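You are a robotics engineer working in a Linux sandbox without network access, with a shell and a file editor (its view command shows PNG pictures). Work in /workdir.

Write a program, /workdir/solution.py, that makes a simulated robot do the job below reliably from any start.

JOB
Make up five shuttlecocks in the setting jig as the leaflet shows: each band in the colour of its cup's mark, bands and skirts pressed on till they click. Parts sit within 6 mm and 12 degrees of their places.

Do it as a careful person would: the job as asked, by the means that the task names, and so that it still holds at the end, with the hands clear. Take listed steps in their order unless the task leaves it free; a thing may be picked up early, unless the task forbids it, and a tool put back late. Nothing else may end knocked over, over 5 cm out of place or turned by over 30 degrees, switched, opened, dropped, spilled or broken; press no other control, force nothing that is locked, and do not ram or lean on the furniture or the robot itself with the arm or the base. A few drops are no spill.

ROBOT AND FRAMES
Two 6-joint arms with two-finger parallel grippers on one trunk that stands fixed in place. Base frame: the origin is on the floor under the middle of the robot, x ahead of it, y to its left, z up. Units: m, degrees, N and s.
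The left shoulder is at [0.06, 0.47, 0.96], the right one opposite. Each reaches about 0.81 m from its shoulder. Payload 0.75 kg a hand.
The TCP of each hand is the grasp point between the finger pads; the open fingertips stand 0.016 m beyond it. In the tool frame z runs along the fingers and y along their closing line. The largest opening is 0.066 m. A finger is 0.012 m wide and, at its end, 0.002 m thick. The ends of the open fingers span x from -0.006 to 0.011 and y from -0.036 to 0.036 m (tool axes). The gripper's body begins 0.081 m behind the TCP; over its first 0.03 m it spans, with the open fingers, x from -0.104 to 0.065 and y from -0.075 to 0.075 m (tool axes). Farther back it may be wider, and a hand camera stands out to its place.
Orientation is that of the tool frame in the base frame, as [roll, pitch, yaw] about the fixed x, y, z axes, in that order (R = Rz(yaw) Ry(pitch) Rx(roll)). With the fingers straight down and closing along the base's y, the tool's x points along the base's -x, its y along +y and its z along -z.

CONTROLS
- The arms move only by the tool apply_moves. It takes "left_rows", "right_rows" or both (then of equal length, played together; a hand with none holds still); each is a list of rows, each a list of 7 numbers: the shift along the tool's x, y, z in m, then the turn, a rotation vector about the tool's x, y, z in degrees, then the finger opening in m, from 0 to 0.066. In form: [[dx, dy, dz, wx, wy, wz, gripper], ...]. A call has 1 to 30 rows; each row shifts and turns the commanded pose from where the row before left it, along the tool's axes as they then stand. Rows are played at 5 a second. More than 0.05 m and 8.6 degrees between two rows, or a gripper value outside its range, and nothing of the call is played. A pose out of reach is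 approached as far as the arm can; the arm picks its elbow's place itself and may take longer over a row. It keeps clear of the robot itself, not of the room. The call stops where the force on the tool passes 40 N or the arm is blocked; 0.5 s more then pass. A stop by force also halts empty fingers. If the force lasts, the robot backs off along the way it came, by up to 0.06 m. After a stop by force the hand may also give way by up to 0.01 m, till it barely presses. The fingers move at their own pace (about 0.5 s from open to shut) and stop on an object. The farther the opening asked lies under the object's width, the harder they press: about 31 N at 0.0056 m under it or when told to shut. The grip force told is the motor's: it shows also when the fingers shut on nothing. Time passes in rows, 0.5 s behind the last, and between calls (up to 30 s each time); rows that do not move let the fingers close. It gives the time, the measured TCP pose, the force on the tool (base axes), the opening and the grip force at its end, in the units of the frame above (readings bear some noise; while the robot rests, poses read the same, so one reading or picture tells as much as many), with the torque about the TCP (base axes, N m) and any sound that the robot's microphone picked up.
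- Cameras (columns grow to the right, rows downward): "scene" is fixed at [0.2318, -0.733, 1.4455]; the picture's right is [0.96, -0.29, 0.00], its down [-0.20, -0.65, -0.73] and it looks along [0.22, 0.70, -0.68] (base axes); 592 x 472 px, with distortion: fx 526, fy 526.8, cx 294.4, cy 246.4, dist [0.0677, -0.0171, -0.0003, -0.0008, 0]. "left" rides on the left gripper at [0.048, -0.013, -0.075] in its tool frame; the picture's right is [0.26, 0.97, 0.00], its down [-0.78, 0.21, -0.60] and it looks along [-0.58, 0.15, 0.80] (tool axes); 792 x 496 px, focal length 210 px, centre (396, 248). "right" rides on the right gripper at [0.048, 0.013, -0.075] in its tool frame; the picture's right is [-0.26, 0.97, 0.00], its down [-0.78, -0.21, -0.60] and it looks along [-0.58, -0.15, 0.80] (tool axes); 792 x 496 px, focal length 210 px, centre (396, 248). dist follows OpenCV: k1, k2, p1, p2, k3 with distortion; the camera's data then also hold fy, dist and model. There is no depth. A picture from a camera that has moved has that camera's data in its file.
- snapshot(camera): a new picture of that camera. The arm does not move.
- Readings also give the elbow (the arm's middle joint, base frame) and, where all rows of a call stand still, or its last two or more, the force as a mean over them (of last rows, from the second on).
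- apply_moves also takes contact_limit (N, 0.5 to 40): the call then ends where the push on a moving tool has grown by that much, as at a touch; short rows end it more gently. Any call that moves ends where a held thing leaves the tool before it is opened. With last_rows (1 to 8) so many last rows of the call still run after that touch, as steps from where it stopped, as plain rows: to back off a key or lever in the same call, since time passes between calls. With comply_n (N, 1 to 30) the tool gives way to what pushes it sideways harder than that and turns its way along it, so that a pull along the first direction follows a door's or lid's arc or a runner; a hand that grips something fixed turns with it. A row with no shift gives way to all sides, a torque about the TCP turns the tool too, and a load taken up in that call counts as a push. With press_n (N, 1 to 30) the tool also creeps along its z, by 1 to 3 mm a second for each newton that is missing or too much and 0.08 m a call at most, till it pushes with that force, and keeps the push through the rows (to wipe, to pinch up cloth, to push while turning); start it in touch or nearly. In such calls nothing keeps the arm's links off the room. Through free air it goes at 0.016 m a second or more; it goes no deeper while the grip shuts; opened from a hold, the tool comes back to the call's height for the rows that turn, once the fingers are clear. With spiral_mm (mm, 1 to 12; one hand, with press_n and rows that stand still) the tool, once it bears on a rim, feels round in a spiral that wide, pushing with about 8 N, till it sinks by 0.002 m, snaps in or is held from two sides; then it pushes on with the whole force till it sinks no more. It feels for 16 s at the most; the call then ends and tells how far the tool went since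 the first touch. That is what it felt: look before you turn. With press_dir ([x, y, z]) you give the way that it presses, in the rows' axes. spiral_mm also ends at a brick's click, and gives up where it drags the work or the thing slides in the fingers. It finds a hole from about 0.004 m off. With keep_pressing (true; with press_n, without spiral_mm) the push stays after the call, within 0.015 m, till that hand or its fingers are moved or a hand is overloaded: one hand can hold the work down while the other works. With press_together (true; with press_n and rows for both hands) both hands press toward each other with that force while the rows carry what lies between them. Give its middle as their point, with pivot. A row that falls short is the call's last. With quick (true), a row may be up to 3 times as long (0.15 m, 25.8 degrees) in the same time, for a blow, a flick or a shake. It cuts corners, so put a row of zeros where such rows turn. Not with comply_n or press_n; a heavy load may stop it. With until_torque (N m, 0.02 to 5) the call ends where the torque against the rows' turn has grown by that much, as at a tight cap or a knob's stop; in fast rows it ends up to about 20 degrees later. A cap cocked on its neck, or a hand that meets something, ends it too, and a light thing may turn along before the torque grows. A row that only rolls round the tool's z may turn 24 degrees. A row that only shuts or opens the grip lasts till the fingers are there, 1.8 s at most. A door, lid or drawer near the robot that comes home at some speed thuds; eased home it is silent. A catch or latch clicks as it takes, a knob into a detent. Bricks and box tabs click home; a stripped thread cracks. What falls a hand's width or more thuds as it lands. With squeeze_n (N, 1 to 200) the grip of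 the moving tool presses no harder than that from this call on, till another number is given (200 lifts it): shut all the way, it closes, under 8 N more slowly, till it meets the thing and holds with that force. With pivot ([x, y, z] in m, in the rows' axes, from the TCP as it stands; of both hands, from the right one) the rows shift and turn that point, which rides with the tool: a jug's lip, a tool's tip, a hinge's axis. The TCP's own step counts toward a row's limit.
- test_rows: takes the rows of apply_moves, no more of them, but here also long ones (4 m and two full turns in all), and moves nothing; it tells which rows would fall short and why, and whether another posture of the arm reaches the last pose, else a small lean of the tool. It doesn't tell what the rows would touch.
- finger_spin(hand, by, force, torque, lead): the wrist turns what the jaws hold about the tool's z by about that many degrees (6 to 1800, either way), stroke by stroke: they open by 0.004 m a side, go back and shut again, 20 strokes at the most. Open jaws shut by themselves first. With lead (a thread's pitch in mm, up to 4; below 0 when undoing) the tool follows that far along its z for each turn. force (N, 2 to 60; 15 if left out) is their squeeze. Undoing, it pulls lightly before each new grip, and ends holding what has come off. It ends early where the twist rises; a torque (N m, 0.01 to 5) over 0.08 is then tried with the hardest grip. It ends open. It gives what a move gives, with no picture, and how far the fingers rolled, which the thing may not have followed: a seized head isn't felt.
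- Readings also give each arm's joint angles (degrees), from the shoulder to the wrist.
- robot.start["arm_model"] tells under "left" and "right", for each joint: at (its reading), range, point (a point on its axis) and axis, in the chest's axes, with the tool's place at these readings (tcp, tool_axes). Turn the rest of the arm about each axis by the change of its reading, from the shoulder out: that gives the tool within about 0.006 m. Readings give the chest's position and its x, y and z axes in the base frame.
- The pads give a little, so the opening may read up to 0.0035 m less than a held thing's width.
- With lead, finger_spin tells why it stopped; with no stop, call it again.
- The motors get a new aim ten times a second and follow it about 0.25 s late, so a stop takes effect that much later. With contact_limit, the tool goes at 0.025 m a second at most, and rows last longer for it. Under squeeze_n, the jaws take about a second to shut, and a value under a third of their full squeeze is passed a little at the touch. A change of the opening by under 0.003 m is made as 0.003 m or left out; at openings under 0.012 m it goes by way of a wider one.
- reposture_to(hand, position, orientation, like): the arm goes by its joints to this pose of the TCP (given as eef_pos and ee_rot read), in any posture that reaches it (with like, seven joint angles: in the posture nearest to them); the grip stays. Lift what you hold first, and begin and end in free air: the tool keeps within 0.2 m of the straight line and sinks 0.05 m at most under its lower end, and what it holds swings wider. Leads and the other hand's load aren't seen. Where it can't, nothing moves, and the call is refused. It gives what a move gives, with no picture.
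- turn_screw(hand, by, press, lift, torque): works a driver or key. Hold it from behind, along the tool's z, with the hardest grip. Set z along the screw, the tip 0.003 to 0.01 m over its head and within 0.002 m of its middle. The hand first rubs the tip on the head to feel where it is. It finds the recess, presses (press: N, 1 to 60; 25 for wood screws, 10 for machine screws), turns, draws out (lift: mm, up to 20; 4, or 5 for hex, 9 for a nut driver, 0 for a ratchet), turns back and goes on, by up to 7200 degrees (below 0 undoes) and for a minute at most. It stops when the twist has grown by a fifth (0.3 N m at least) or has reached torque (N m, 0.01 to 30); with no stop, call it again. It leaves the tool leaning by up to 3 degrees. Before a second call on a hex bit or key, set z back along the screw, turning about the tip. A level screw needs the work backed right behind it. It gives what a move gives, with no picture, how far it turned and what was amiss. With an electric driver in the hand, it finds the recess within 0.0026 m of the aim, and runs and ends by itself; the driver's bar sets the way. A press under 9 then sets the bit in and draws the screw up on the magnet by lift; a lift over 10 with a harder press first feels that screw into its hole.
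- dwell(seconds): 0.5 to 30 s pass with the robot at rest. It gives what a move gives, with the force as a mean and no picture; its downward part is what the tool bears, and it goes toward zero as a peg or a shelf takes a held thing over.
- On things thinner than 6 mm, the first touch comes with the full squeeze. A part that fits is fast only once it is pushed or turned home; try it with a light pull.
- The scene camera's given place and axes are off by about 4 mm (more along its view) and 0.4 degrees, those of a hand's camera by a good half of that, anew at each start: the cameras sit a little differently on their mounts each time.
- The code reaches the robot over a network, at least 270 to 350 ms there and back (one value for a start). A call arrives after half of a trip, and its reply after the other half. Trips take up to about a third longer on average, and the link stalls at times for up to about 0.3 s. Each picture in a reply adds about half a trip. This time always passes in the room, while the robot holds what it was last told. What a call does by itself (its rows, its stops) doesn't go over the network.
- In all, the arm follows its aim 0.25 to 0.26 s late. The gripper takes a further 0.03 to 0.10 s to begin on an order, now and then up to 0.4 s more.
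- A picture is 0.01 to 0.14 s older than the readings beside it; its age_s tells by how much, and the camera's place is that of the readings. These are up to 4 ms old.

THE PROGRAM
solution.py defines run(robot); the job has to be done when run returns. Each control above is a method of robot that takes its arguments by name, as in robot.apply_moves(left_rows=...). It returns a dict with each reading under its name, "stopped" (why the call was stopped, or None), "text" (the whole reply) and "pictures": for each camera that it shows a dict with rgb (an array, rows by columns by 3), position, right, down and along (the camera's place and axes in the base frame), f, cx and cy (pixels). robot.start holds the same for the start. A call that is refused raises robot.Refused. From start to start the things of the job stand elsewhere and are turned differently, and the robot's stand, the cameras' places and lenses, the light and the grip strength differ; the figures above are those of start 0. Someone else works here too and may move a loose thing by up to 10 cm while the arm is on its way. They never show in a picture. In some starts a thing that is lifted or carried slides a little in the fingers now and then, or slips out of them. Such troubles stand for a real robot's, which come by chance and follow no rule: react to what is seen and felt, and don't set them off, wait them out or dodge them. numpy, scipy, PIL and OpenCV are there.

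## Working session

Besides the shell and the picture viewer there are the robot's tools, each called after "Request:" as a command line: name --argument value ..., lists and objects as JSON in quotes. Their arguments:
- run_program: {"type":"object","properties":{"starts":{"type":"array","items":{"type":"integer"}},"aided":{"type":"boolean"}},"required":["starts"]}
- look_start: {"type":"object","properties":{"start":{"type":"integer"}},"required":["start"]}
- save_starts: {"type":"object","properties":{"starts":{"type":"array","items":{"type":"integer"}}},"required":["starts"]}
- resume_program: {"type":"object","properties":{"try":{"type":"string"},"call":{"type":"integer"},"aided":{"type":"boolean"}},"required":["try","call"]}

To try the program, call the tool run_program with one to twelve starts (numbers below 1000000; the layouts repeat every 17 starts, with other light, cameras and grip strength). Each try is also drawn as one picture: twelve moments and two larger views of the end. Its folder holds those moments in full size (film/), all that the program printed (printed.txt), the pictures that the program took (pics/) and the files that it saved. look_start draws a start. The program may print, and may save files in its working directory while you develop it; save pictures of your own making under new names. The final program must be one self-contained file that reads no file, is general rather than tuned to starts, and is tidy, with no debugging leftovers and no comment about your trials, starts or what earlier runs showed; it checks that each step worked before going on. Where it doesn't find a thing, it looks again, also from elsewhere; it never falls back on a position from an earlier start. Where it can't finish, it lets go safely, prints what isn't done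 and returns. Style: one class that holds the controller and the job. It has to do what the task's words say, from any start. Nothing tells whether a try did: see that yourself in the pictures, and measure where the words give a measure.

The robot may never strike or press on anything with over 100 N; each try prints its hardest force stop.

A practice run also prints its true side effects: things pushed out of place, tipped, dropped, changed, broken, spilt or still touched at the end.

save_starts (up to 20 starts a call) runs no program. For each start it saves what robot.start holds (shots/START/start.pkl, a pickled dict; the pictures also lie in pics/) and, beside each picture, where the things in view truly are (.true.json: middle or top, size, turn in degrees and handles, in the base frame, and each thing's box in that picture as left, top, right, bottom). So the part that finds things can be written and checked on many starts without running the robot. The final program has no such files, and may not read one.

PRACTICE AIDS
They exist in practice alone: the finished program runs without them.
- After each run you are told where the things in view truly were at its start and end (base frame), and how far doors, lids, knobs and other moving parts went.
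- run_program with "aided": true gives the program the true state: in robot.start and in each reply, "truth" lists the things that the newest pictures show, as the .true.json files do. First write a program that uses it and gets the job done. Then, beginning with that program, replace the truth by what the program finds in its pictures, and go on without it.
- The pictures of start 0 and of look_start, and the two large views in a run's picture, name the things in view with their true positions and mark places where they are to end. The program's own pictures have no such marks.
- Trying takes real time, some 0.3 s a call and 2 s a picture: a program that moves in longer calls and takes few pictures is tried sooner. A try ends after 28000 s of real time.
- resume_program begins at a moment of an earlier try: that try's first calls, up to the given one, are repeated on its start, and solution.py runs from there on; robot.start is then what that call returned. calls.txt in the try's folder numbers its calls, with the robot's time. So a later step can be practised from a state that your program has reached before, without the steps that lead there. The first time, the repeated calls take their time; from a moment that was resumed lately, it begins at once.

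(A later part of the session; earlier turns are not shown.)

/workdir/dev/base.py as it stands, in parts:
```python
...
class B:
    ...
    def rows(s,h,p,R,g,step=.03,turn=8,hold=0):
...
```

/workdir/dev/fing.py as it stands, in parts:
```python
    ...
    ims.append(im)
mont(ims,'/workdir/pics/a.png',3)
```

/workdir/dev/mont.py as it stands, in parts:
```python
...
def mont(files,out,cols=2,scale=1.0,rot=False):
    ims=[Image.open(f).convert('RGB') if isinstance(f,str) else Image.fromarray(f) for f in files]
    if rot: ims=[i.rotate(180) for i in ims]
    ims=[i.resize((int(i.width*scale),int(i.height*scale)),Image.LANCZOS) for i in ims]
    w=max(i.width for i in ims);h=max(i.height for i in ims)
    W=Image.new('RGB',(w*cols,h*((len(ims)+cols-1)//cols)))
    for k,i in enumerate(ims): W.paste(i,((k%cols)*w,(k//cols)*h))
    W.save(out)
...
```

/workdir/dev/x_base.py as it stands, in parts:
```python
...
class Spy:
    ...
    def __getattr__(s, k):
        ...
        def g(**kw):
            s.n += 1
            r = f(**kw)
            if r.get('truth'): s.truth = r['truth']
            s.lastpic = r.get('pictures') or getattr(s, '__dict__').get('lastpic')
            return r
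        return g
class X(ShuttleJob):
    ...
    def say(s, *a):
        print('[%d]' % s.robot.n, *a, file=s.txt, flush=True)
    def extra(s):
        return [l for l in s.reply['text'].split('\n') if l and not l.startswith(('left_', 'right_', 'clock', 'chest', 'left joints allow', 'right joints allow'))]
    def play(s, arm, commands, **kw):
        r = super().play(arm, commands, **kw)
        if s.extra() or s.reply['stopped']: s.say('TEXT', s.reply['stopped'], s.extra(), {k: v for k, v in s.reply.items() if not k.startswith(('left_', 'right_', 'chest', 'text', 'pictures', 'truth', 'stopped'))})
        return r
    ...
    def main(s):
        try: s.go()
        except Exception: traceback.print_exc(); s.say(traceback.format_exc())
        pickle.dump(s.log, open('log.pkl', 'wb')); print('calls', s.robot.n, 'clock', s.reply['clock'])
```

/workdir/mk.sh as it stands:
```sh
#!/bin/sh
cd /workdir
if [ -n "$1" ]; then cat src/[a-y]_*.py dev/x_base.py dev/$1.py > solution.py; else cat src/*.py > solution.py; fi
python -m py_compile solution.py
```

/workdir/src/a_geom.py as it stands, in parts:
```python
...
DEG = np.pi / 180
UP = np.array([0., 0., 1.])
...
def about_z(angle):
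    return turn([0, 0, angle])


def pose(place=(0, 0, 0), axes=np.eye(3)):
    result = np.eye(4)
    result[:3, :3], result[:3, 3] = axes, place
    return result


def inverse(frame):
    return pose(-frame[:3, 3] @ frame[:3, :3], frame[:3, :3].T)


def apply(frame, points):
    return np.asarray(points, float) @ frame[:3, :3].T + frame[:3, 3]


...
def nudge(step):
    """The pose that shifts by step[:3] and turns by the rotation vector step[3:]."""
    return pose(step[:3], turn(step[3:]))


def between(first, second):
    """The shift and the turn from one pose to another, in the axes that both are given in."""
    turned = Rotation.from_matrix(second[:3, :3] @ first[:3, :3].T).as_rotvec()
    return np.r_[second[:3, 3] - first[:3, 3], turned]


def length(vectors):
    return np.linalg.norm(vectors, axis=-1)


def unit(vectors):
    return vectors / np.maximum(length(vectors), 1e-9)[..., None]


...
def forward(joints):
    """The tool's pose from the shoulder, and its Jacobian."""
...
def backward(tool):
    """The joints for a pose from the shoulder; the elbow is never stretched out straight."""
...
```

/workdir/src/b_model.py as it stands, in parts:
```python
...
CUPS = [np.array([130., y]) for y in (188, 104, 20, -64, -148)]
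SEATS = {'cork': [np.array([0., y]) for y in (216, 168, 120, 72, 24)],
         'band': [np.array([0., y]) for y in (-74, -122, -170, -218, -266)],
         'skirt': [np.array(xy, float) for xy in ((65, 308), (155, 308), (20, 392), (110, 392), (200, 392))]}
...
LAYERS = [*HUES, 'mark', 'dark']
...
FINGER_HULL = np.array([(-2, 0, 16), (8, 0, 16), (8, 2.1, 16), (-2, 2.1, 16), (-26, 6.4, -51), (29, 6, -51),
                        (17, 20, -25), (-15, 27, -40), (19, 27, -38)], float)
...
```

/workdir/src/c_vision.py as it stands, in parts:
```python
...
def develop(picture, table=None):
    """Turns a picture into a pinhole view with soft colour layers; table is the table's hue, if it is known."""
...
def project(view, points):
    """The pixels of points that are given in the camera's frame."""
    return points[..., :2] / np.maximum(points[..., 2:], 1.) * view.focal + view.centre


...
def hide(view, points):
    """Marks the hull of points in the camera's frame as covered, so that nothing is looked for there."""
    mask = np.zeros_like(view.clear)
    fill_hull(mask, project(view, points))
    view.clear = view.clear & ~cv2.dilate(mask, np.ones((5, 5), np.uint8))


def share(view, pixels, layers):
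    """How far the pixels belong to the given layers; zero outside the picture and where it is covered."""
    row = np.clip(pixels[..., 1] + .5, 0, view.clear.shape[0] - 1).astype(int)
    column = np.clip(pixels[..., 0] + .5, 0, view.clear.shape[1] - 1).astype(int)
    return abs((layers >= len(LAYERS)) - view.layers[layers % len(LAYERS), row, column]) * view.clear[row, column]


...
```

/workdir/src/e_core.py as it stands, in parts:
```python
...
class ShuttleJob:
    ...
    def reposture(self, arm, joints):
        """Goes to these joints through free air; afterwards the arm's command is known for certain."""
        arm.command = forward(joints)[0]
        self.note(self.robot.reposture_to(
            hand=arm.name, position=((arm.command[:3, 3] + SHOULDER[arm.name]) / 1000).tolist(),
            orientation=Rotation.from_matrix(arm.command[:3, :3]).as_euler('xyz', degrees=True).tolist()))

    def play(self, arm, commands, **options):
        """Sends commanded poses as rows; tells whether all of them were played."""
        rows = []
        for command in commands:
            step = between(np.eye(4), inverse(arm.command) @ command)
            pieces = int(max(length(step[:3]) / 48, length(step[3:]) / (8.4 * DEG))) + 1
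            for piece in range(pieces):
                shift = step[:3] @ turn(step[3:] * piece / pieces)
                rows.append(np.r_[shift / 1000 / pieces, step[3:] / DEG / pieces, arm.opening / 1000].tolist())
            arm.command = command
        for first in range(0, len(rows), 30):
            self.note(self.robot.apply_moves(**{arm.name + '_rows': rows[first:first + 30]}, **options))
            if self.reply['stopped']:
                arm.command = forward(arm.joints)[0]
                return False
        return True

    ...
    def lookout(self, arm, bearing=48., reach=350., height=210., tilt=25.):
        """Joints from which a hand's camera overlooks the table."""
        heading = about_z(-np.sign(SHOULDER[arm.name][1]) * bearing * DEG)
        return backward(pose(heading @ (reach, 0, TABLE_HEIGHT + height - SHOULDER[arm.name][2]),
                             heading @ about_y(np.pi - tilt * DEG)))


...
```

```bash
cd /workdir && python - <<'E'
import re
s=open('dev/x_base.py').read()
a=s.index("        if s.extra() or s.reply['stopped']"); b=s.index("        return r",a)
s=s[:a]+"        if s.extra(): s.say('TEXT', [l[:170] for l in s.extra()])\n"+s[b:]
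s=s.replace("'left joints allow', 'right joints allow'))]","'left joints allow', 'right joints allow', 'stops so far'))]")
open('dev/x_base.py','w').write(s)
E
cat > dev/x2.py <<'E'
class X1(X):
    def go(s):
        arm = s.left
        q0 = s.lookout(arm, 40, 480, 170, 10)
        s.reposture(arm, q0)
        T = arm.command; Z = about_z(q0[0])
        def step(v, n, tag, hold=0, **kw):
            T = arm.command
            s.play(arm, [pose(v * (i + 1)) @ T for i in range(n)] + [pose(v * n) @ T] * hold, **kw)
            s.log.append(dict(tag=tag, q=arm.joints, cmd=backward(arm.command), F=arm.force, M=s.reply['left_moment'], p=forward(arm.joints)[0][:3, 3] @ Z, c=arm.command[:3, 3] @ Z, t=s.reply['clock']))
        d = Z @ unit(np.array([1., 1, 0]))
        for size, n, calls in ((.03, 30, 14), (.06, 30, 14), (.1, 20, 16), (.2, 10, 16), (.5, 4, 16), (1, 2, 16), (2, 1, 16), (.1, 1, 25), (.3, 1, 25), (1, 1, 25)):
            for sg in (1, -1):
                step(d * sg * 1., 16, 'pre')
                for k in range(calls): step(d * sg * size, n, (size, n, sg))
def run(robot): X1(robot).main()
E
./mk.sh x2
```

```text
(no output)
```

Request:
run_program --starts '[1]' --aided true

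```text
start 1: the program ran to its end; ended at 988 s after 387 calls; force stops 0; side effects: none; picture: runs/010_start1/film.png
truly, at the start (base frame, m): blank cork middle [0.335, 0.166, 0.757], turned -90.0 degrees; setting cone middle [0.592, -0.209, 0.775], turned -96.0 degrees; blank cork middle [0.335, 0.118, 0.757], turned -90.0 degrees; setting cone middle [0.392, -0.291, 0.775], turned -61.0 degrees; blank cork middle [0.335, 0.07, 0.757], turned -90.0 degrees; setting cone middle [0.563, -0.405, 0.775], turned 138.0 degrees; blank cork middle [0.335, 0.022, 0.757], turned -90.0 degrees; setting cone middle [0.585, -0.108, 0.775], turned 31.0 degrees; blank cork middle [0.335, -0.026, 0.757], turned -90.0 degrees; setting cone middle [0.622, -0.308, 0.775], turned -14.0 degrees; green speed band middle [0.335, -0.22, 0.759], turned 90.0 degrees; glued skirt middle [0.4, 0.258, 0.781], turned 90.0 degrees; blue speed band middle [0.335, -0.124, 0.759], turned 90.0 degrees; glued skirt middle [0.49, 0.258, 0.781], turned 90.0 degrees; red speed band middle [0.335, -0.316, 0.759], turned 90.0 degrees; glued skirt middle [0.355, 0.342, 0.781], turned 90.0 degrees
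truly, at the end (base frame, m): blank cork middle [0.335, 0.166, 0.757], turned -90.0 degrees; setting cone middle [0.592, -0.209, 0.775], turned -96.0 degrees; blank cork middle [0.335, 0.118, 0.757], turned -90.0 degrees; setting cone middle [0.392, -0.291, 0.775], turned -61.0 degrees; blank cork middle [0.335, 0.07, 0.757], turned -90.0 degrees; setting cone middle [0.563, -0.405, 0.775], turned 138.0 degrees; blank cork middle [0.335, 0.022, 0.757], turned -90.0 degrees; setting cone middle [0.585, -0.108, 0.775], turned 31.0 degrees; blank cork middle [0.335, -0.026, 0.757], turned -90.0 degrees; setting cone middle [0.622, -0.308, 0.775], turned -14.0 degrees; green speed band middle [0.335, -0.22, 0.759], turned 90.0 degrees; glued skirt middle [0.4, 0.258, 0.781], turned 90.0 degrees; blue speed band middle [0.335, -0.124, 0.759], turned 90.0 degrees; glued skirt middle [0.49, 0.258, 0.781], turned 90.0 degrees; red speed band middle [0.335, -0.316, 0.759], turned 90.0 degrees; glued skirt middle [0.355, 0.342, 0.781], turned 90.0 degrees
calls 387 clock 988.0
```

```bash
cd /workdir && python - <<'E'
import pickle,numpy as np,itertools
np.set_printoptions(suppress=True,linewidth=250,precision=2)
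L=pickle.load(open('runs/010_start1/log.pkl','rb'))
D=np.pi/180
for k,g in itertools.groupby(L,lambda l:l['tag']):
    if k=='pre':continue
    g=list(g);dq=np.array([l['q']-l['cmd'] for l in g])[2:]/D;dp=np.array([l['p']-l['c'] for l in g])[2:]
    print(k,'dq',dq.mean(0),'sd',dq.std(0),'dp',dp.mean(0),'sd',dp.std(0))
for t in((.03,30,1),(.06,30,1),(.1,20,1),(.1,1,1),(.3,1,1),(1,1,1)):
    g=[l for l in L if l['tag']==t]
    print(t,'tan',np.array([(l['p']-l['c'])[1] for l in g]).round(1));print('   elb',np.array([(l['q']-l['cmd'])[2]/D for l in g]))
E
python -c "import matplotlib; print(matplotlib.__version__)"
```

```text
(0.03, 30, 1) dq [-0.95 -0.77  2.43  0.46 -0.47 -1.27] sd [0.26 0.42 0.67 0.05 0.26 0.28] dp [-10.28  -7.09  -6.43] sd [2.17 2.17 0.04]
(0.03, 30, -1) dq [-0.43  1.42  0.79  0.24  0.09 -0.75] sd [0.28 0.39 0.63 0.06 0.24 0.3 ] dp [ -6.02  -2.95 -16.2 ] sd [2.17 2.18 0.  ]
(0.06, 30, 1) dq [-1.6  -1.76  4.17  0.59 -1.25 -1.96] sd [0.51 0.87 1.44 0.1  0.61 0.55] dp [-15.45 -12.58  -6.9 ] sd [4.35 4.39 0.  ]
(0.06, 30, -1) dq [-0.81  0.74  1.89  0.31 -0.33 -1.15] sd [0.54 0.8  1.29 0.11 0.49 0.59] dp [ -9.74  -5.98 -16.2 ] sd [4.36 4.37 0.  ]
(0.1, 20, 1) dq [ 0.43  1.22 -1.36  0.07  1.32  0.34] sd [0.27 0.43 0.96 0.08 0.55 0.3 ] dp [ 1.    4.14 -4.  ] sd [2.39 2.32 1.22]
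(0.1, 20, -1) dq [ 0.56  2.52 -1.39 -0.12  1.07  0.45] sd [0.31 0.41 0.95 0.09 0.58 0.36] dp [  0.98   4.52 -14.57] sd [2.46 2.57 1.17]
(0.2, 10, 1) dq [-0.66 -0.56  1.95  0.31 -0.22 -0.83] sd [0.17 0.41 0.57 0.05 0.17 0.21] dp [-8.56 -5.25 -5.72] sd [1.8  1.6  0.74]
(0.2, 10, -1) dq [-0.19  1.34  0.64  0.02  0.21 -0.33] sd [0.23 0.42 0.55 0.04 0.16 0.22] dp [ -5.41  -1.67 -14.94] sd [1.93 2.02 0.69]
(0.5, 4, 1) dq [ 0.02  0.11  1.5   0.15 -0.46 -0.1 ] sd [0.11 0.11 0.31 0.05 0.22 0.11] dp [-6.3   0.32 -8.96] sd [0.8  0.71 0.92]
(0.5, 4, -1) dq [ 0.33  1.83  0.36 -0.08  0.01  0.21] sd [0.11 0.14 0.37 0.05 0.24 0.12] dp [ -3.91   2.43 -17.49] sd [1.1  0.78 1.02]
(1, 2, 1) dq [-0.23  0.21  0.84  0.22  0.1  -0.37] sd [0.08 0.08 0.15 0.03 0.1  0.1 ] dp [-4.8  -1.6  -6.55] sd [0.5  0.63 0.49]
(1, 2, -1) dq [ 0.16  1.98 -0.12 -0.04  0.36  0.03] sd [0.06 0.06 0.07 0.04 0.08 0.09] dp [ -2.63   1.21 -16.44] sd [0.35 0.5  0.41]
(2, 1, 1) dq [-0.18  0.29  0.79  0.21  0.1  -0.32] sd [0.06 0.06 0.1  0.03 0.05 0.06] dp [-4.6  -1.18 -6.93] sd [0.38 0.56 0.37]
(2, 1, -1) dq [ 0.16  2.03 -0.22 -0.05  0.4   0.04] sd [0.09 0.15 0.33 0.03 0.23 0.07] dp [ -2.31   1.14 -16.38] sd [0.84 0.76 0.49]
(0.1, 1, 1) dq [-0.12  0.43  0.61  0.17  0.13 -0.21] sd [0.07 0.04 0.12 0.01 0.15 0.08] dp [-4.09 -0.64 -7.15] sd [0.33 0.6  0.74]
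(0.1, 1, -1) dq [ 0.2   2.01 -0.22 -0.    0.4   0.05] sd [0.04 0.06 0.13 0.01 0.07 0.04] dp [ -2.26   1.62 -15.91] sd [0.4  0.33 0.2 ]
(0.3, 1, 1) dq [-0.28  0.23  0.9   0.21 -0.01 -0.38] sd [0.06 0.09 0.13 0.01 0.12 0.06] dp [-4.89 -1.96 -6.91] sd [0.48 0.46 0.53]
(0.3, 1, -1) dq [ 0.14  1.91 -0.08 -0.02  0.35 -0.02] sd [0.06 0.07 0.1  0.05 0.07 0.1 ] dp [ -2.7    1.1  -15.76] sd [0.37 0.44 0.29]
(1, 1, 1) dq [-0.2   0.35  0.69  0.22  0.12 -0.34] sd [0.05 0.1  0.14 0.01 0.08 0.06] dp [-4.25 -1.26 -6.9 ] sd [0.47 0.41 0.3 ]
(1, 1, -1) dq [ 0.12  1.91 -0.   -0.04  0.3   0.01] sd [0.08 0.08 0.12 0.05 0.09 0.11] dp [ -3.     0.83 -16.39] sd [0.38 0.59 0.48]
(0.03, 30, 1) tan [ -2.4  -3.   -3.6  -4.2  -4.9  -5.5  -6.2  -6.8  -7.4  -8.1  -8.6  -9.3  -9.9 -10.5]
   elb [1.   1.17 1.36 1.55 1.75 1.94 2.13 2.33 2.53 2.73 2.91 3.11 3.31 3.51]
(0.06, 30, 1) tan [ -3.1  -4.3  -5.6  -6.9  -8.2  -9.4 -10.7 -11.9 -13.2 -14.5 -15.7 -17.  -18.3 -19.6]
   elb [1.15 1.54 1.92 2.32 2.71 3.11 3.52 3.9  4.31 4.72 5.24 5.66 6.07 6.49]
(0.1, 20, 1) tan [-0.3  0.4  0.1  1.3  1.4  2.8  2.7  3.   3.4  4.4  5.7  5.8  6.   6.2  7.4  7.9]
   elb [ 0.35  0.57  0.08 -0.09 -0.07 -0.55 -0.74 -1.22 -1.2  -1.52 -1.92 -1.74 -2.05 -2.26 -2.9  -2.92]
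(0.1, 1, 1) tan [-1.7 -1.5 -1.4 -1.2 -1.2 -1.2 -1.2 -1.3 -1.2 -1.2 -1.3 -1.1 -1.   0.5  0.4  0.1  0.1  0.  -0.1 -0.2 -0.3 -0.4 -0.4 -0.5 -0.6]
   elb [0.77 0.67 0.74 0.75 0.77 0.62 0.64 0.66 0.7  0.72 0.74 0.75 0.77 0.72 0.74 0.47 0.46 0.48 0.42 0.44 0.46 0.49 0.51 0.53 0.55]
(0.3, 1, 1) tan [-1.1 -0.7 -0.9 -1.1 -1.1 -1.4 -1.7 -1.9 -2.1 -2.1 -1.9 -1.9 -2.1 -2.3 -1.9 -2.1 -2.2 -2.4 -2.6 -2.8 -1.7 -1.9 -2.2 -2.4 -2.6]
   elb [0.92 0.77 0.86 0.92 1.   1.07 0.65 0.72 0.8  0.88 0.83 0.88 0.95 1.01 0.69 0.71 0.74 0.83 0.89 0.96 1.05 1.11 0.97 1.03 1.1 ]
(1, 1, 1) tan [-1.9 -0.9 -1.2 -1.6 -1.8 -1.1 -1.4 -1.9 -0.8 -0.8 -1.4 -1.4 -0.8 -1.  -1.  -1.4 -0.6 -1.3 -1.5 -2.2 -0.5 -1.2 -1.4 -1.  -1.6]
   elb [0.8  0.79 0.75 0.72 0.78 0.68 0.68 0.7  0.46 0.53 0.73 0.35 0.59 0.58 0.63 0.55 0.73 0.68 0.58 0.76 0.81 1.03 0.8  0.88 0.79]Traceback (most recent call last):
  File "<string>", line 1, in <module>
    import matplotlib; print(matplotlib.__version__)
    ^^^^^^^^^^^^^^^^^
ModuleNotFoundError: No module named 'matplotlib'
```

```bash
cd /workdir && python - <<'E'
s=open('src/e_core.py').read()
a=s.index("        rows = []\n        for command in commands:"); b=s.index("        for first in range(0, len(rows), 30)")
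s=s[:a]+'''        rows = []
        for command in commands:
            step = between(np.eye(4), inverse(arm.command) @ command)
            for pieces in range(int(max(length(step[:3]) / 48, length(step[3:]) / (8.4 * DEG))) + 1, 0, -1):
                step = between(np.eye(4), inverse(arm.command) @ command) / pieces
                shift, degrees = step[:3].round(1), (step[3:] / DEG).round(2)
                rows.append([*(shift / 1000).tolist(), *degrees.tolist(), arm.opening / 1000])
                arm.command = arm.command @ nudge(np.r_[shift, degrees * DEG])
'''+s[b:]
open('src/e_core.py','w').write(s)
E
cat > dev/x2.py <<'E'
class X1(X):
    def go(s):
        arm = s.left
        q0 = s.lookout(arm, 40, 480, 170, 10)
        s.reposture(arm, q0)
        T = arm.command; Z = about_z(q0[0])
        def rec(tag): s.log.append(dict(tag=tag, q=arm.joints, cmd=backward(arm.command), F=arm.force @ Z, M=s.reply['left_moment'], p=forward(arm.joints)[0][:3, 3] @ Z, c=arm.command[:3, 3] @ Z, t=s.reply['clock']))
        def step(v, n, tag, hold=0, **kw):
            T = arm.command
            s.play(arm, [pose(v * (i + 1)) @ T for i in range(n)] + [pose(v * n) @ T] * hold, **kw); rec(tag)
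        d = Z @ unit(np.array([1., 1, 0]))
        for k in range(12):
            T = arm.command; s.play(arm, [T @ nudge([0, 0, 0, 0, 0, .03 * DEG * (i + 1)]) for i in range(30)]); rec('roll')
        for size, n, calls, kw in ((.14, 14, 18, {}), (.5, 4, 18, {}), (1, 1, 22, dict(hold=8)), (.3, 1, 30, dict(hold=8)), (.5, 4, 18, dict(contact_limit=38))):
            for sg in (1, -1):
                step(d * sg * 1., 16, 'pre')
                for k in range(calls): step(d * sg * size, n, (size, n, sg, *kw), **kw)
        for sg in (1, -1):
            step(d * sg * 1., 16, 'pre')
            for k in range(18): s.reposture(arm, backward(pose(d * sg) @ arm.command)); rec(('rep', sg))
def run(robot): X1(robot).main()
E
./mk.sh x2
```

```text
(no output)
```

Request:
run_program --starts '[1]' --aided true

```text
start 1: the program ran to its end; ended at 691 s after 273 calls; force stops 0; side effects: none; picture: runs/011_start1/film.png
truly, at the start (base frame, m): blank cork middle [0.335, 0.166, 0.757], turned -90.0 degrees; setting cone middle [0.592, -0.209, 0.775], turned -96.0 degrees; blank cork middle [0.335, 0.118, 0.757], turned -90.0 degrees; setting cone middle [0.392, -0.291, 0.775], turned -61.0 degrees; blank cork middle [0.335, 0.07, 0.757], turned -90.0 degrees; setting cone middle [0.563, -0.405, 0.775], turned 138.0 degrees; blank cork middle [0.335, 0.022, 0.757], turned -90.0 degrees; setting cone middle [0.585, -0.108, 0.775], turned 31.0 degrees; blank cork middle [0.335, -0.026, 0.757], turned -90.0 degrees; setting cone middle [0.622, -0.308, 0.775], turned -14.0 degrees; green speed band middle [0.335, -0.22, 0.759], turned 90.0 degrees; glued skirt middle [0.4, 0.258, 0.781], turned 90.0 degrees; blue speed band middle [0.335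, -0.124, 0.759], turned 90.0 degrees; glued skirt middle [0.49, 0.258, 0.781], turned 90.0 degrees; red speed band middle [0.335, -0.316, 0.759], turned 90.0 degrees; glued skirt middle [0.355, 0.342, 0.781], turned 90.0 degrees
truly, at the end (base frame, m): blank cork middle [0.335, 0.166, 0.757], turned -90.0 degrees; setting cone middle [0.592, -0.209, 0.775], turned -96.0 degrees; blank cork middle [0.335, 0.118, 0.757], turned -90.0 degrees; setting cone middle [0.392, -0.291, 0.775], turned -61.0 degrees; blank cork middle [0.335, 0.07, 0.757], turned -90.0 degrees; setting cone middle [0.563, -0.405, 0.775], turned 138.0 degrees; blank cork middle [0.335, 0.022, 0.757], turned -90.0 degrees; setting cone middle [0.585, -0.108, 0.775], turned 31.0 degrees; blank cork middle [0.335, -0.026, 0.757], turned -90.0 degrees; setting cone middle [0.622, -0.308, 0.775], turned -14.0 degrees; green speed band middle [0.335, -0.22, 0.759], turned 90.0 degrees; glued skirt middle [0.4, 0.258, 0.781], turned 90.0 degrees; blue speed band middle [0.335, -0.124, 0.759], turned 90.0 degrees; glued skirt middle [0.49, 0.258, 0.781], turned 90.0 degrees; red speed band middle [0.335, -0.316, 0.759], turned 90.0 degrees; glued skirt middle [0.355, 0.342, 0.781], turned 90.0 degrees
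calls 273 clock 690.8
```

```bash
cd /workdir && grep TEXT runs/011_start1/log.txt | head -3; python - <<'E'
import pickle,numpy as np,itertools
np.set_printoptions(suppress=True,linewidth=250,precision=2)
L=pickle.load(open('runs/011_start1/log.pkl','rb'))
D=np.pi/180
for k,g in itertools.groupby(L,lambda l:l['tag']):
    if k=='pre':continue
    g=list(g);dq=np.array([l['q']-l['cmd'] for l in g])[2:]/D;dp=np.array([l['p']-l['c'] for l in g])[2:];F=np.array([l['F'] for l in g])[2:]
    print(k,'dq',dq.mean(0),'sd',dq.std(0),'dp',dp.mean(0),'sd',dp.std(0),'F sd',F.std(0))
    if k=='roll': print(dq[:,5],dp[:,1])
    if 'hold' in k or k[0]=='rep':
        A=np.c_[dq[:,[1,2,4]],np.ones(len(dq))];x=np.linalg.lstsq(A,F,rcond=None)[0];print('   F resid',(F-A@x).std(0))
        if k[2:3]==(1,) or k[0]=='rep': print('   tan',dp[:,1].round(1));print('   elb',dq[:,2]);print('   sho',dq[:,1])
E
```

```text
roll dq [-0.1   1.58  0.43  0.13  0.08 -0.31] sd [0.04 0.05 0.1  0.06 0.14 0.12] dp [ -4.22  -0.4  -15.57] sd [0.77 0.43 0.24] F sd [4.08 0.46 1.  ]
[-0.43 -0.27 -0.14 -0.33 -0.56 -0.2  -0.31 -0.19 -0.41 -0.21] [-1.1  -0.99 -0.98 -0.5  -0.1  -0.08 -0.05 -0.13 -0.12  0.05]
(0.14, 14, 1) dq [-0.21  0.31  0.97  0.27 -0.18 -0.2 ] sd [0.08 0.09 0.16 0.1  0.09 0.11] dp [-4.59 -1.22 -7.98] sd [0.49 0.59 0.33] F sd [2.11 0.51 0.73]
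(0.14, 14, -1) dq [ 0.1   1.94 -0.02 -0.01  0.25  0.12] sd [0.05 0.09 0.13 0.04 0.1  0.06] dp [ -2.71   0.77 -16.56] sd [0.46 0.49 0.77] F sd [1.46 0.47 0.52]
(0.5, 4, 1) dq [-0.23  0.23  1.03  0.22 -0.14 -0.23] sd [0.07 0.09 0.13 0.03 0.08 0.08] dp [-4.93 -1.61 -7.65] sd [0.43 0.58 0.41] F sd [0.62 0.42 0.5 ]
(0.5, 4, -1) dq [ 0.15  1.96 -0.06 -0.02  0.27  0.17] sd [0.1  0.11 0.14 0.05 0.1  0.12] dp [ -2.65   1.2  -16.61] sd [0.36 0.72 0.74] F sd [1.2  0.42 0.58]
(1, 1, 1, 'hold') dq [-0.2   0.3   0.97  0.21 -0.18 -0.18] sd [0.05 0.08 0.11 0.02 0.07 0.06] dp [-4.68 -1.29 -7.85] sd [0.38 0.43 0.4 ] F sd [0.64 0.41 0.34]
   F resid [0.59 0.35 0.3 ]
   tan [-1.7 -1.9 -1.2 -1.6 -2.  -1.2 -1.8 -1.6 -0.9 -0.9 -1.1 -0.3 -0.7 -1.4 -1.6 -0.7 -1.2 -1.2 -1.4 -1.5]
   elb [0.85 0.79 0.86 0.91 0.99 0.94 1.18 0.96 1.06 0.98 0.91 1.   0.93 1.17 0.86 0.95 1.17 1.03 0.96 0.9 ]
   sho [0.43 0.38 0.34 0.38 0.3  0.31 0.17 0.4  0.34 0.32 0.35 0.29 0.33 0.19 0.28 0.31 0.16 0.18 0.32 0.25]
(1, 1, -1, 'hold') dq [ 0.15  1.89 -0.03 -0.01  0.31  0.16] sd [0.07 0.08 0.09 0.05 0.05 0.1 ] dp [ -2.82   1.18 -16.03] sd [0.41 0.48 0.4 ] F sd [1.06 0.45 0.72]
   F resid [0.97 0.42 0.71]
(0.3, 1, 1, 'hold') dq [-0.18  0.3   0.87  0.18 -0.05 -0.09] sd [0.04 0.08 0.1  0.02 0.09 0.05] dp [-4.62 -1.13 -7.26] sd [0.42 0.35 0.46] F sd [0.73 0.61 0.53]
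   F resid [0.62 0.57 0.45]
   tan [-0.9 -0.6 -0.8 -0.9 -0.9 -0.9 -1.  -0.5 -0.7 -0.9 -0.9 -1.1 -1.3 -1.4 -1.6 -1.2 -1.4 -1.5 -1.7 -1.6 -1.7 -1.6 -1.8 -0.8 -0.9 -1.1 -1.  -1. ]
   elb [0.78 0.74 0.81 0.89 0.84 0.95 1.03 0.81 0.88 0.72 0.81 0.88 0.95 1.02 1.09 0.91 0.98 0.91 0.98 0.73 0.82 0.64 0.71 0.83 0.86 0.93 0.86 0.91]
   sho [0.38 0.45 0.41 0.37 0.36 0.3  0.26 0.32 0.28 0.33 0.31 0.27 0.22 0.18 0.14 0.16 0.12 0.28 0.24 0.34 0.29 0.35 0.31 0.27 0.3  0.26 0.39 0.36]
(0.3, 1, -1, 'hold') dq [0.09 1.9  0.01 0.02 0.23 0.08] sd [0.05 0.07 0.1  0.01 0.09 0.05] dp [ -2.79   0.83 -16.16] sd [0.35 0.36 0.56] F sd [0.87 0.52 0.63]
   F resid [0.75 0.51 0.63]
(0.5, 4, 1, 'contact_limit') dq [-0.18  0.27  1.01  0.21 -0.15 -0.16] sd [0.07 0.09 0.09 0.04 0.08 0.08] dp [-4.87 -1.18 -7.83] sd [0.44 0.62 0.57] F sd [0.9  0.53 0.3 ]
(0.5, 4, -1, 'contact_limit') dq [ 0.14  1.98 -0.09 -0.02  0.3   0.16] sd [0.05 0.06 0.08 0.04 0.07 0.06] dp [ -2.57   1.09 -16.62] sd [0.3  0.44 0.56] F sd [1.08 0.42 0.49]
('rep', 1) dq [-0.22  0.28  0.95  0.22 -0.13 -0.21] sd [0.04 0.07 0.1  0.03 0.08 0.06] dp [-4.72 -1.38 -7.59] sd [0.34 0.31 0.37] F sd [0.6  0.4  0.67]
   F resid [0.52 0.34 0.65]
   tan [-1.7 -0.9 -1.5 -1.5 -2.  -1.1 -1.5 -1.8 -1.  -0.9 -1.2 -1.2 -1.6 -1.4 -1.4 -1.5]
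   elb [0.95 0.92 1.05 1.08 0.97 1.16 0.98 0.93 0.98 0.95 0.91 0.83 0.93 0.92 0.78 0.78]
   sho [0.33 0.22 0.16 0.21 0.23 0.18 0.25 0.36 0.32 0.3  0.27 0.32 0.35 0.34 0.38 0.33]
('rep', -1) dq [ 0.14  1.97 -0.08 -0.01  0.28  0.14] sd [0.05 0.04 0.06 0.04 0.05 0.07] dp [ -2.51   1.15 -16.3 ] sd [0.22 0.4  0.32] F sd [0.5  0.44 0.53]
   F resid [0.48 0.37 0.51]
   tan [0.4 0.6 1.2 1.5 0.9 1.2 1.8 1.2 1.5 1.4 1.2 1.1 0.6 1.1 1.8 0.8]
   elb [-0.04 -0.03 -0.07 -0.12 -0.14 -0.09 -0.07 -0.17 -0.17 -0.2  -0.12 -0.06 -0.01 -0.04 -0.   -0.01]
   sho [1.91 1.99 1.96 1.96 2.04 1.92 1.96 2.04 1.96 1.99 1.96 1.98 2.   1.9  1.91 1.96]
```

```bash
cd /workdir && cat > dev/lib.py <<'E'
import pickle,glob,time,sys,json,os
for f in sorted(glob.glob('/workdir/src/[a-y]_*.py')): exec(compile(open(f).read(),f,'exec'))
sys.path.insert(0,'/workdir/dev'); from mont import mont
from PIL import Image
np.set_printoptions(suppress=True,linewidth=250,precision=2)
def looks(run): return [dict(l,run=run) for l in pickle.load(open(f'/workdir/runs/{run}/log.pkl','rb')) if l.get('kind')=='look']
def raw(l):
    f=glob.glob(f"/workdir/runs/{l['run']}/pics/{l['n']:03d}_{l['hand']}.*g") or glob.glob(f"/workdir/runs/{l['run']}/p{l['n']:04d}.*")
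    return np.array(Image.open(f[0]).convert('RGB'))
def getview(l):
    rgb=raw(l)
    v=develop(dict(rgb=rgb,f=209.6,cx=396,cy=248),l.get('table')); v.pose=l['pose']; v.raw=rgb
    for side in (1,-1): hide(v, apply(inverse(l['camera']), (FINGER_HULL + (0, l['width'] / 2, 0)) * (1, side, 1)))
    return v
def side_view(v,xy,zr=(-5,35),hw=22,res=.1):
    "resample on the vertical plane through xy facing the camera"
    e=v.pose[:3,3];d=unit(np.r_[xy-e[:2],0]);t=np.cross(d,UP)
    Z,U=np.mgrid[zr[1]:zr[0]:-res,-hw:hw:res]
    P=np.r_[xy,0]+U[...,None]*t+Z[...,None]*UP
    uv=project(v,apply(inverse(v.pose),P)).astype(np.float32)
    return cv2.remap(v.raw,uv,None,cv2.INTER_CUBIC)
def gaze(v,p,half=25,size=380,gamma=.7):
    "virtual camera looking at p; returns image and projector"
    e=v.pose[:3,3];z=unit(p-e);x=unit(np.cross(z,UP));y=np.cross(z,x);k=size/2/half*length(p-e)
    B,A=np.mgrid[:size,:size]-(size-1)/2
    P=e+100*(z+A[...,None]/k*x+B[...,None]/k*y)
    im=cv2.remap(v.raw,project(v,apply(inverse(v.pose),P)).astype(np.float32),None,cv2.INTER_CUBIC)
    im=(255*(im/255)**gamma).astype(np.uint8)
    def pr(Q):
        Q=Q-e; return np.stack([Q@x/(Q@z),Q@y/(Q@z)],-1)*k+(size-1)/2
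    return im,pr
def ring(r,z,n=48): a=np.arange(n)*2*np.pi/n; return np.c_[r*np.cos(a),r*np.sin(a),np.full(n,z)]
def dots(im,uv,c=(255,0,0),r=1):
    for u in uv: cv2.circle(im,tuple(int(round(x*8)) for x in np.clip(u,-5000,5000)),int(r*8),c,-1,cv2.LINE_AA,3)
E
cat > dev/t2.py <<'E'
from lib import *
L=[l for l in looks('009_start1') if l['quality']>.3]
print([(l['n'],l['hand'][0]) for l in L])
ims=[]
for p,half in((np.r_[CUPS[1],12],25),(np.r_[SEATS['cork'][2],15],22),(np.r_[SEATS['band'][1],14],22),(np.r_[SEATS['skirt'][1],35],50)):
    c=[]
    for l in L:
        v=getview(l);X=apply(inverse(v.pose),p+ring(14,0));u=project(v,X)
        if X[:,2].min()>30 and (share(v,u,0)+share(v,u,len(LAYERS))).min()>.9:
            d=p-v.pose[:3,3];c.append((length(d),np.degrees(np.arctan2(length(d[:2]),-d[2])),l,v))
    for a,b in((0,20),(20,35),(35,50),(50,90)):
        k=[x for x in c if a<=x[1]<b]
        if not k: ims.append(np.zeros((380,380,3),np.uint8));continue
        d,an,l,v=min(k,key=lambda x:x[0]);im,pr=gaze(v,p,half);cv2.putText(im,'%d d%.0f a%.0f'%(l['n'],d,an),(5,15),0,.5,(255,255,0));ims.append(im)
mont(ims,'/workdir/pics/a.png',4)
E
cd dev && python t2.py
```

```text
[(8, 'l'), (9, 'r'), (11, 'l'), (19, 'l'), (27, 'l'), (29, 'l'), (34, 'l'), (42, 'l'), (44, 'l'), (52, 'l'), (60, 'l'), (62, 'l'), (73, 'l'), (81, 'l'), (89, 'l'), (91, 'l'), (99, 'l'), (107, 'l'), (109, 'l'), (117, 'l'), (125, 'l'), (127, 'l'), (135, 'l'), (143, 'l'), (147, 'r'), (155, 'r'), (159, 'r'), (161, 'r'), (165, 'r'), (169, 'r'), (171, 'r'), (175, 'r'), (179, 'r'), (181, 'r'), (189, 'r'), (191, 'r'), (193, 'r'), (201, 'r'), (210, 'r'), (212, 'r'), (226, 'r'), (243, 'r'), (263, 'r'), (286, 'r'), (288, 'r'), (304, 'r'), (320, 'r')]Traceback (most recent call last):
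  File "/workdir/dev/t2.py", line 8, in <module>
    v=getview(l);X=apply(inverse(v.pose),p+ring(14,0));u=project(v,X)
  File "/workdir/dev/lib.py", line 11, in getview
    rgb=raw(l)
  File "/workdir/dev/lib.py", line 9, in raw
    return np.array(Image.open(f[0]).convert('RGB'))
                               ~^^^
IndexError: list index out of range
```

View /workdir/pics/a.png

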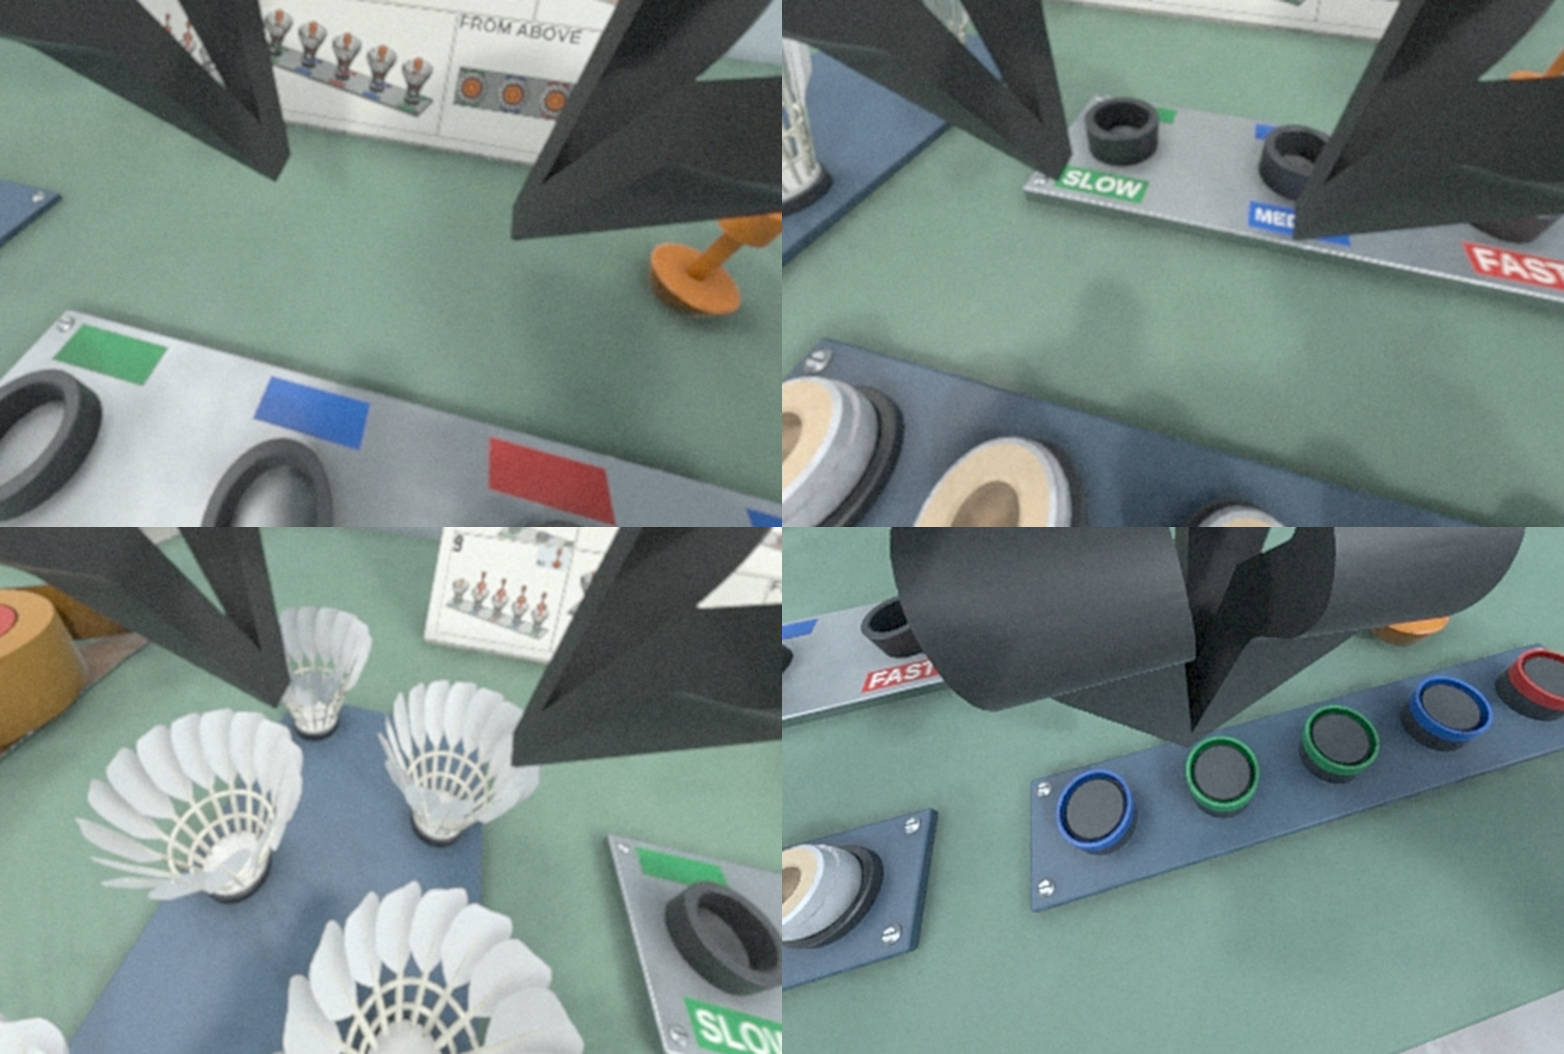

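```bash
cd /workdir && ls runs/009_start1 runs/009_start1/pics/*.png | sed 's/.*\///' | tr '\n' ' '; du -sh runs; df -h /workdir | tail -1; rm dev/reg.pkl dev/reg2.pkl
```

```text
000_left.png 000_right.png 000_scene.png 003_left.png 004_right.png 006_scene.png 007_left.png 008_right.png 009_left.png 010_right.png 013_left.png 023_left.png 034_left.png 036_left.png 043_left.png 053_left.png 056_left.png 066_left.png 077_left.png 079_left.png 088_left.png 090_left.png 093_left.png 103_left.png 112_left.png 115_left.png 124_left.png 134_left.png 136_left.png 146_left.png 155_left.png 157_left.png 166_left.png 176_left.png 180_right.png 189_right.png 194_right.png 196_right.png 200_right.png 205_right.png 207_right.png 211_right.png 216_right.png 218_right.png 227_right.png 229_right.png 231_right.png 241_right.png 252_right.png 254_right.png 270_right.png 287_right.png 289_right.png 312_right.png 338_right.png 340_right.png 358_right.png 376_right.png  009_start1: calls.txt film film.png log.pkl log.txt pics printed.txt solution.py 347M	runs
/dev/vda        252G  2.1G   80G   3% /
```

```bash
cd /workdir && python - <<'E'
s=open('dev/lib.py').read()
a=s.index("def raw(l):");b=s.index("def getview")
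s=s[:a]+'''import functools
@functools.lru_cache(None)
def picmap(run):
    ns=[int(x.split()[0]) for x in open(f'/workdir/runs/{run}/calls.txt') if 'snapshot' in x]
    fs=sorted((f for f in glob.glob(f'/workdir/runs/{run}/pics/*.png') if not os.path.basename(f).startswith('000')),key=lambda f:int(os.path.basename(f).split('_')[0]))
    return dict(zip(ns,fs))
def raw(l):
    f=glob.glob(f"/workdir/runs/{l['run']}/p{l['n']:04d}.*") or [picmap(l['run'])[l['n']]]
    return np.array(Image.open(f[0]).convert('RGB'))
'''+s[b:]
open('dev/lib.py','w').write(s)
E
cd dev && python t2.py >/dev/null
```

```text
(no output)
```

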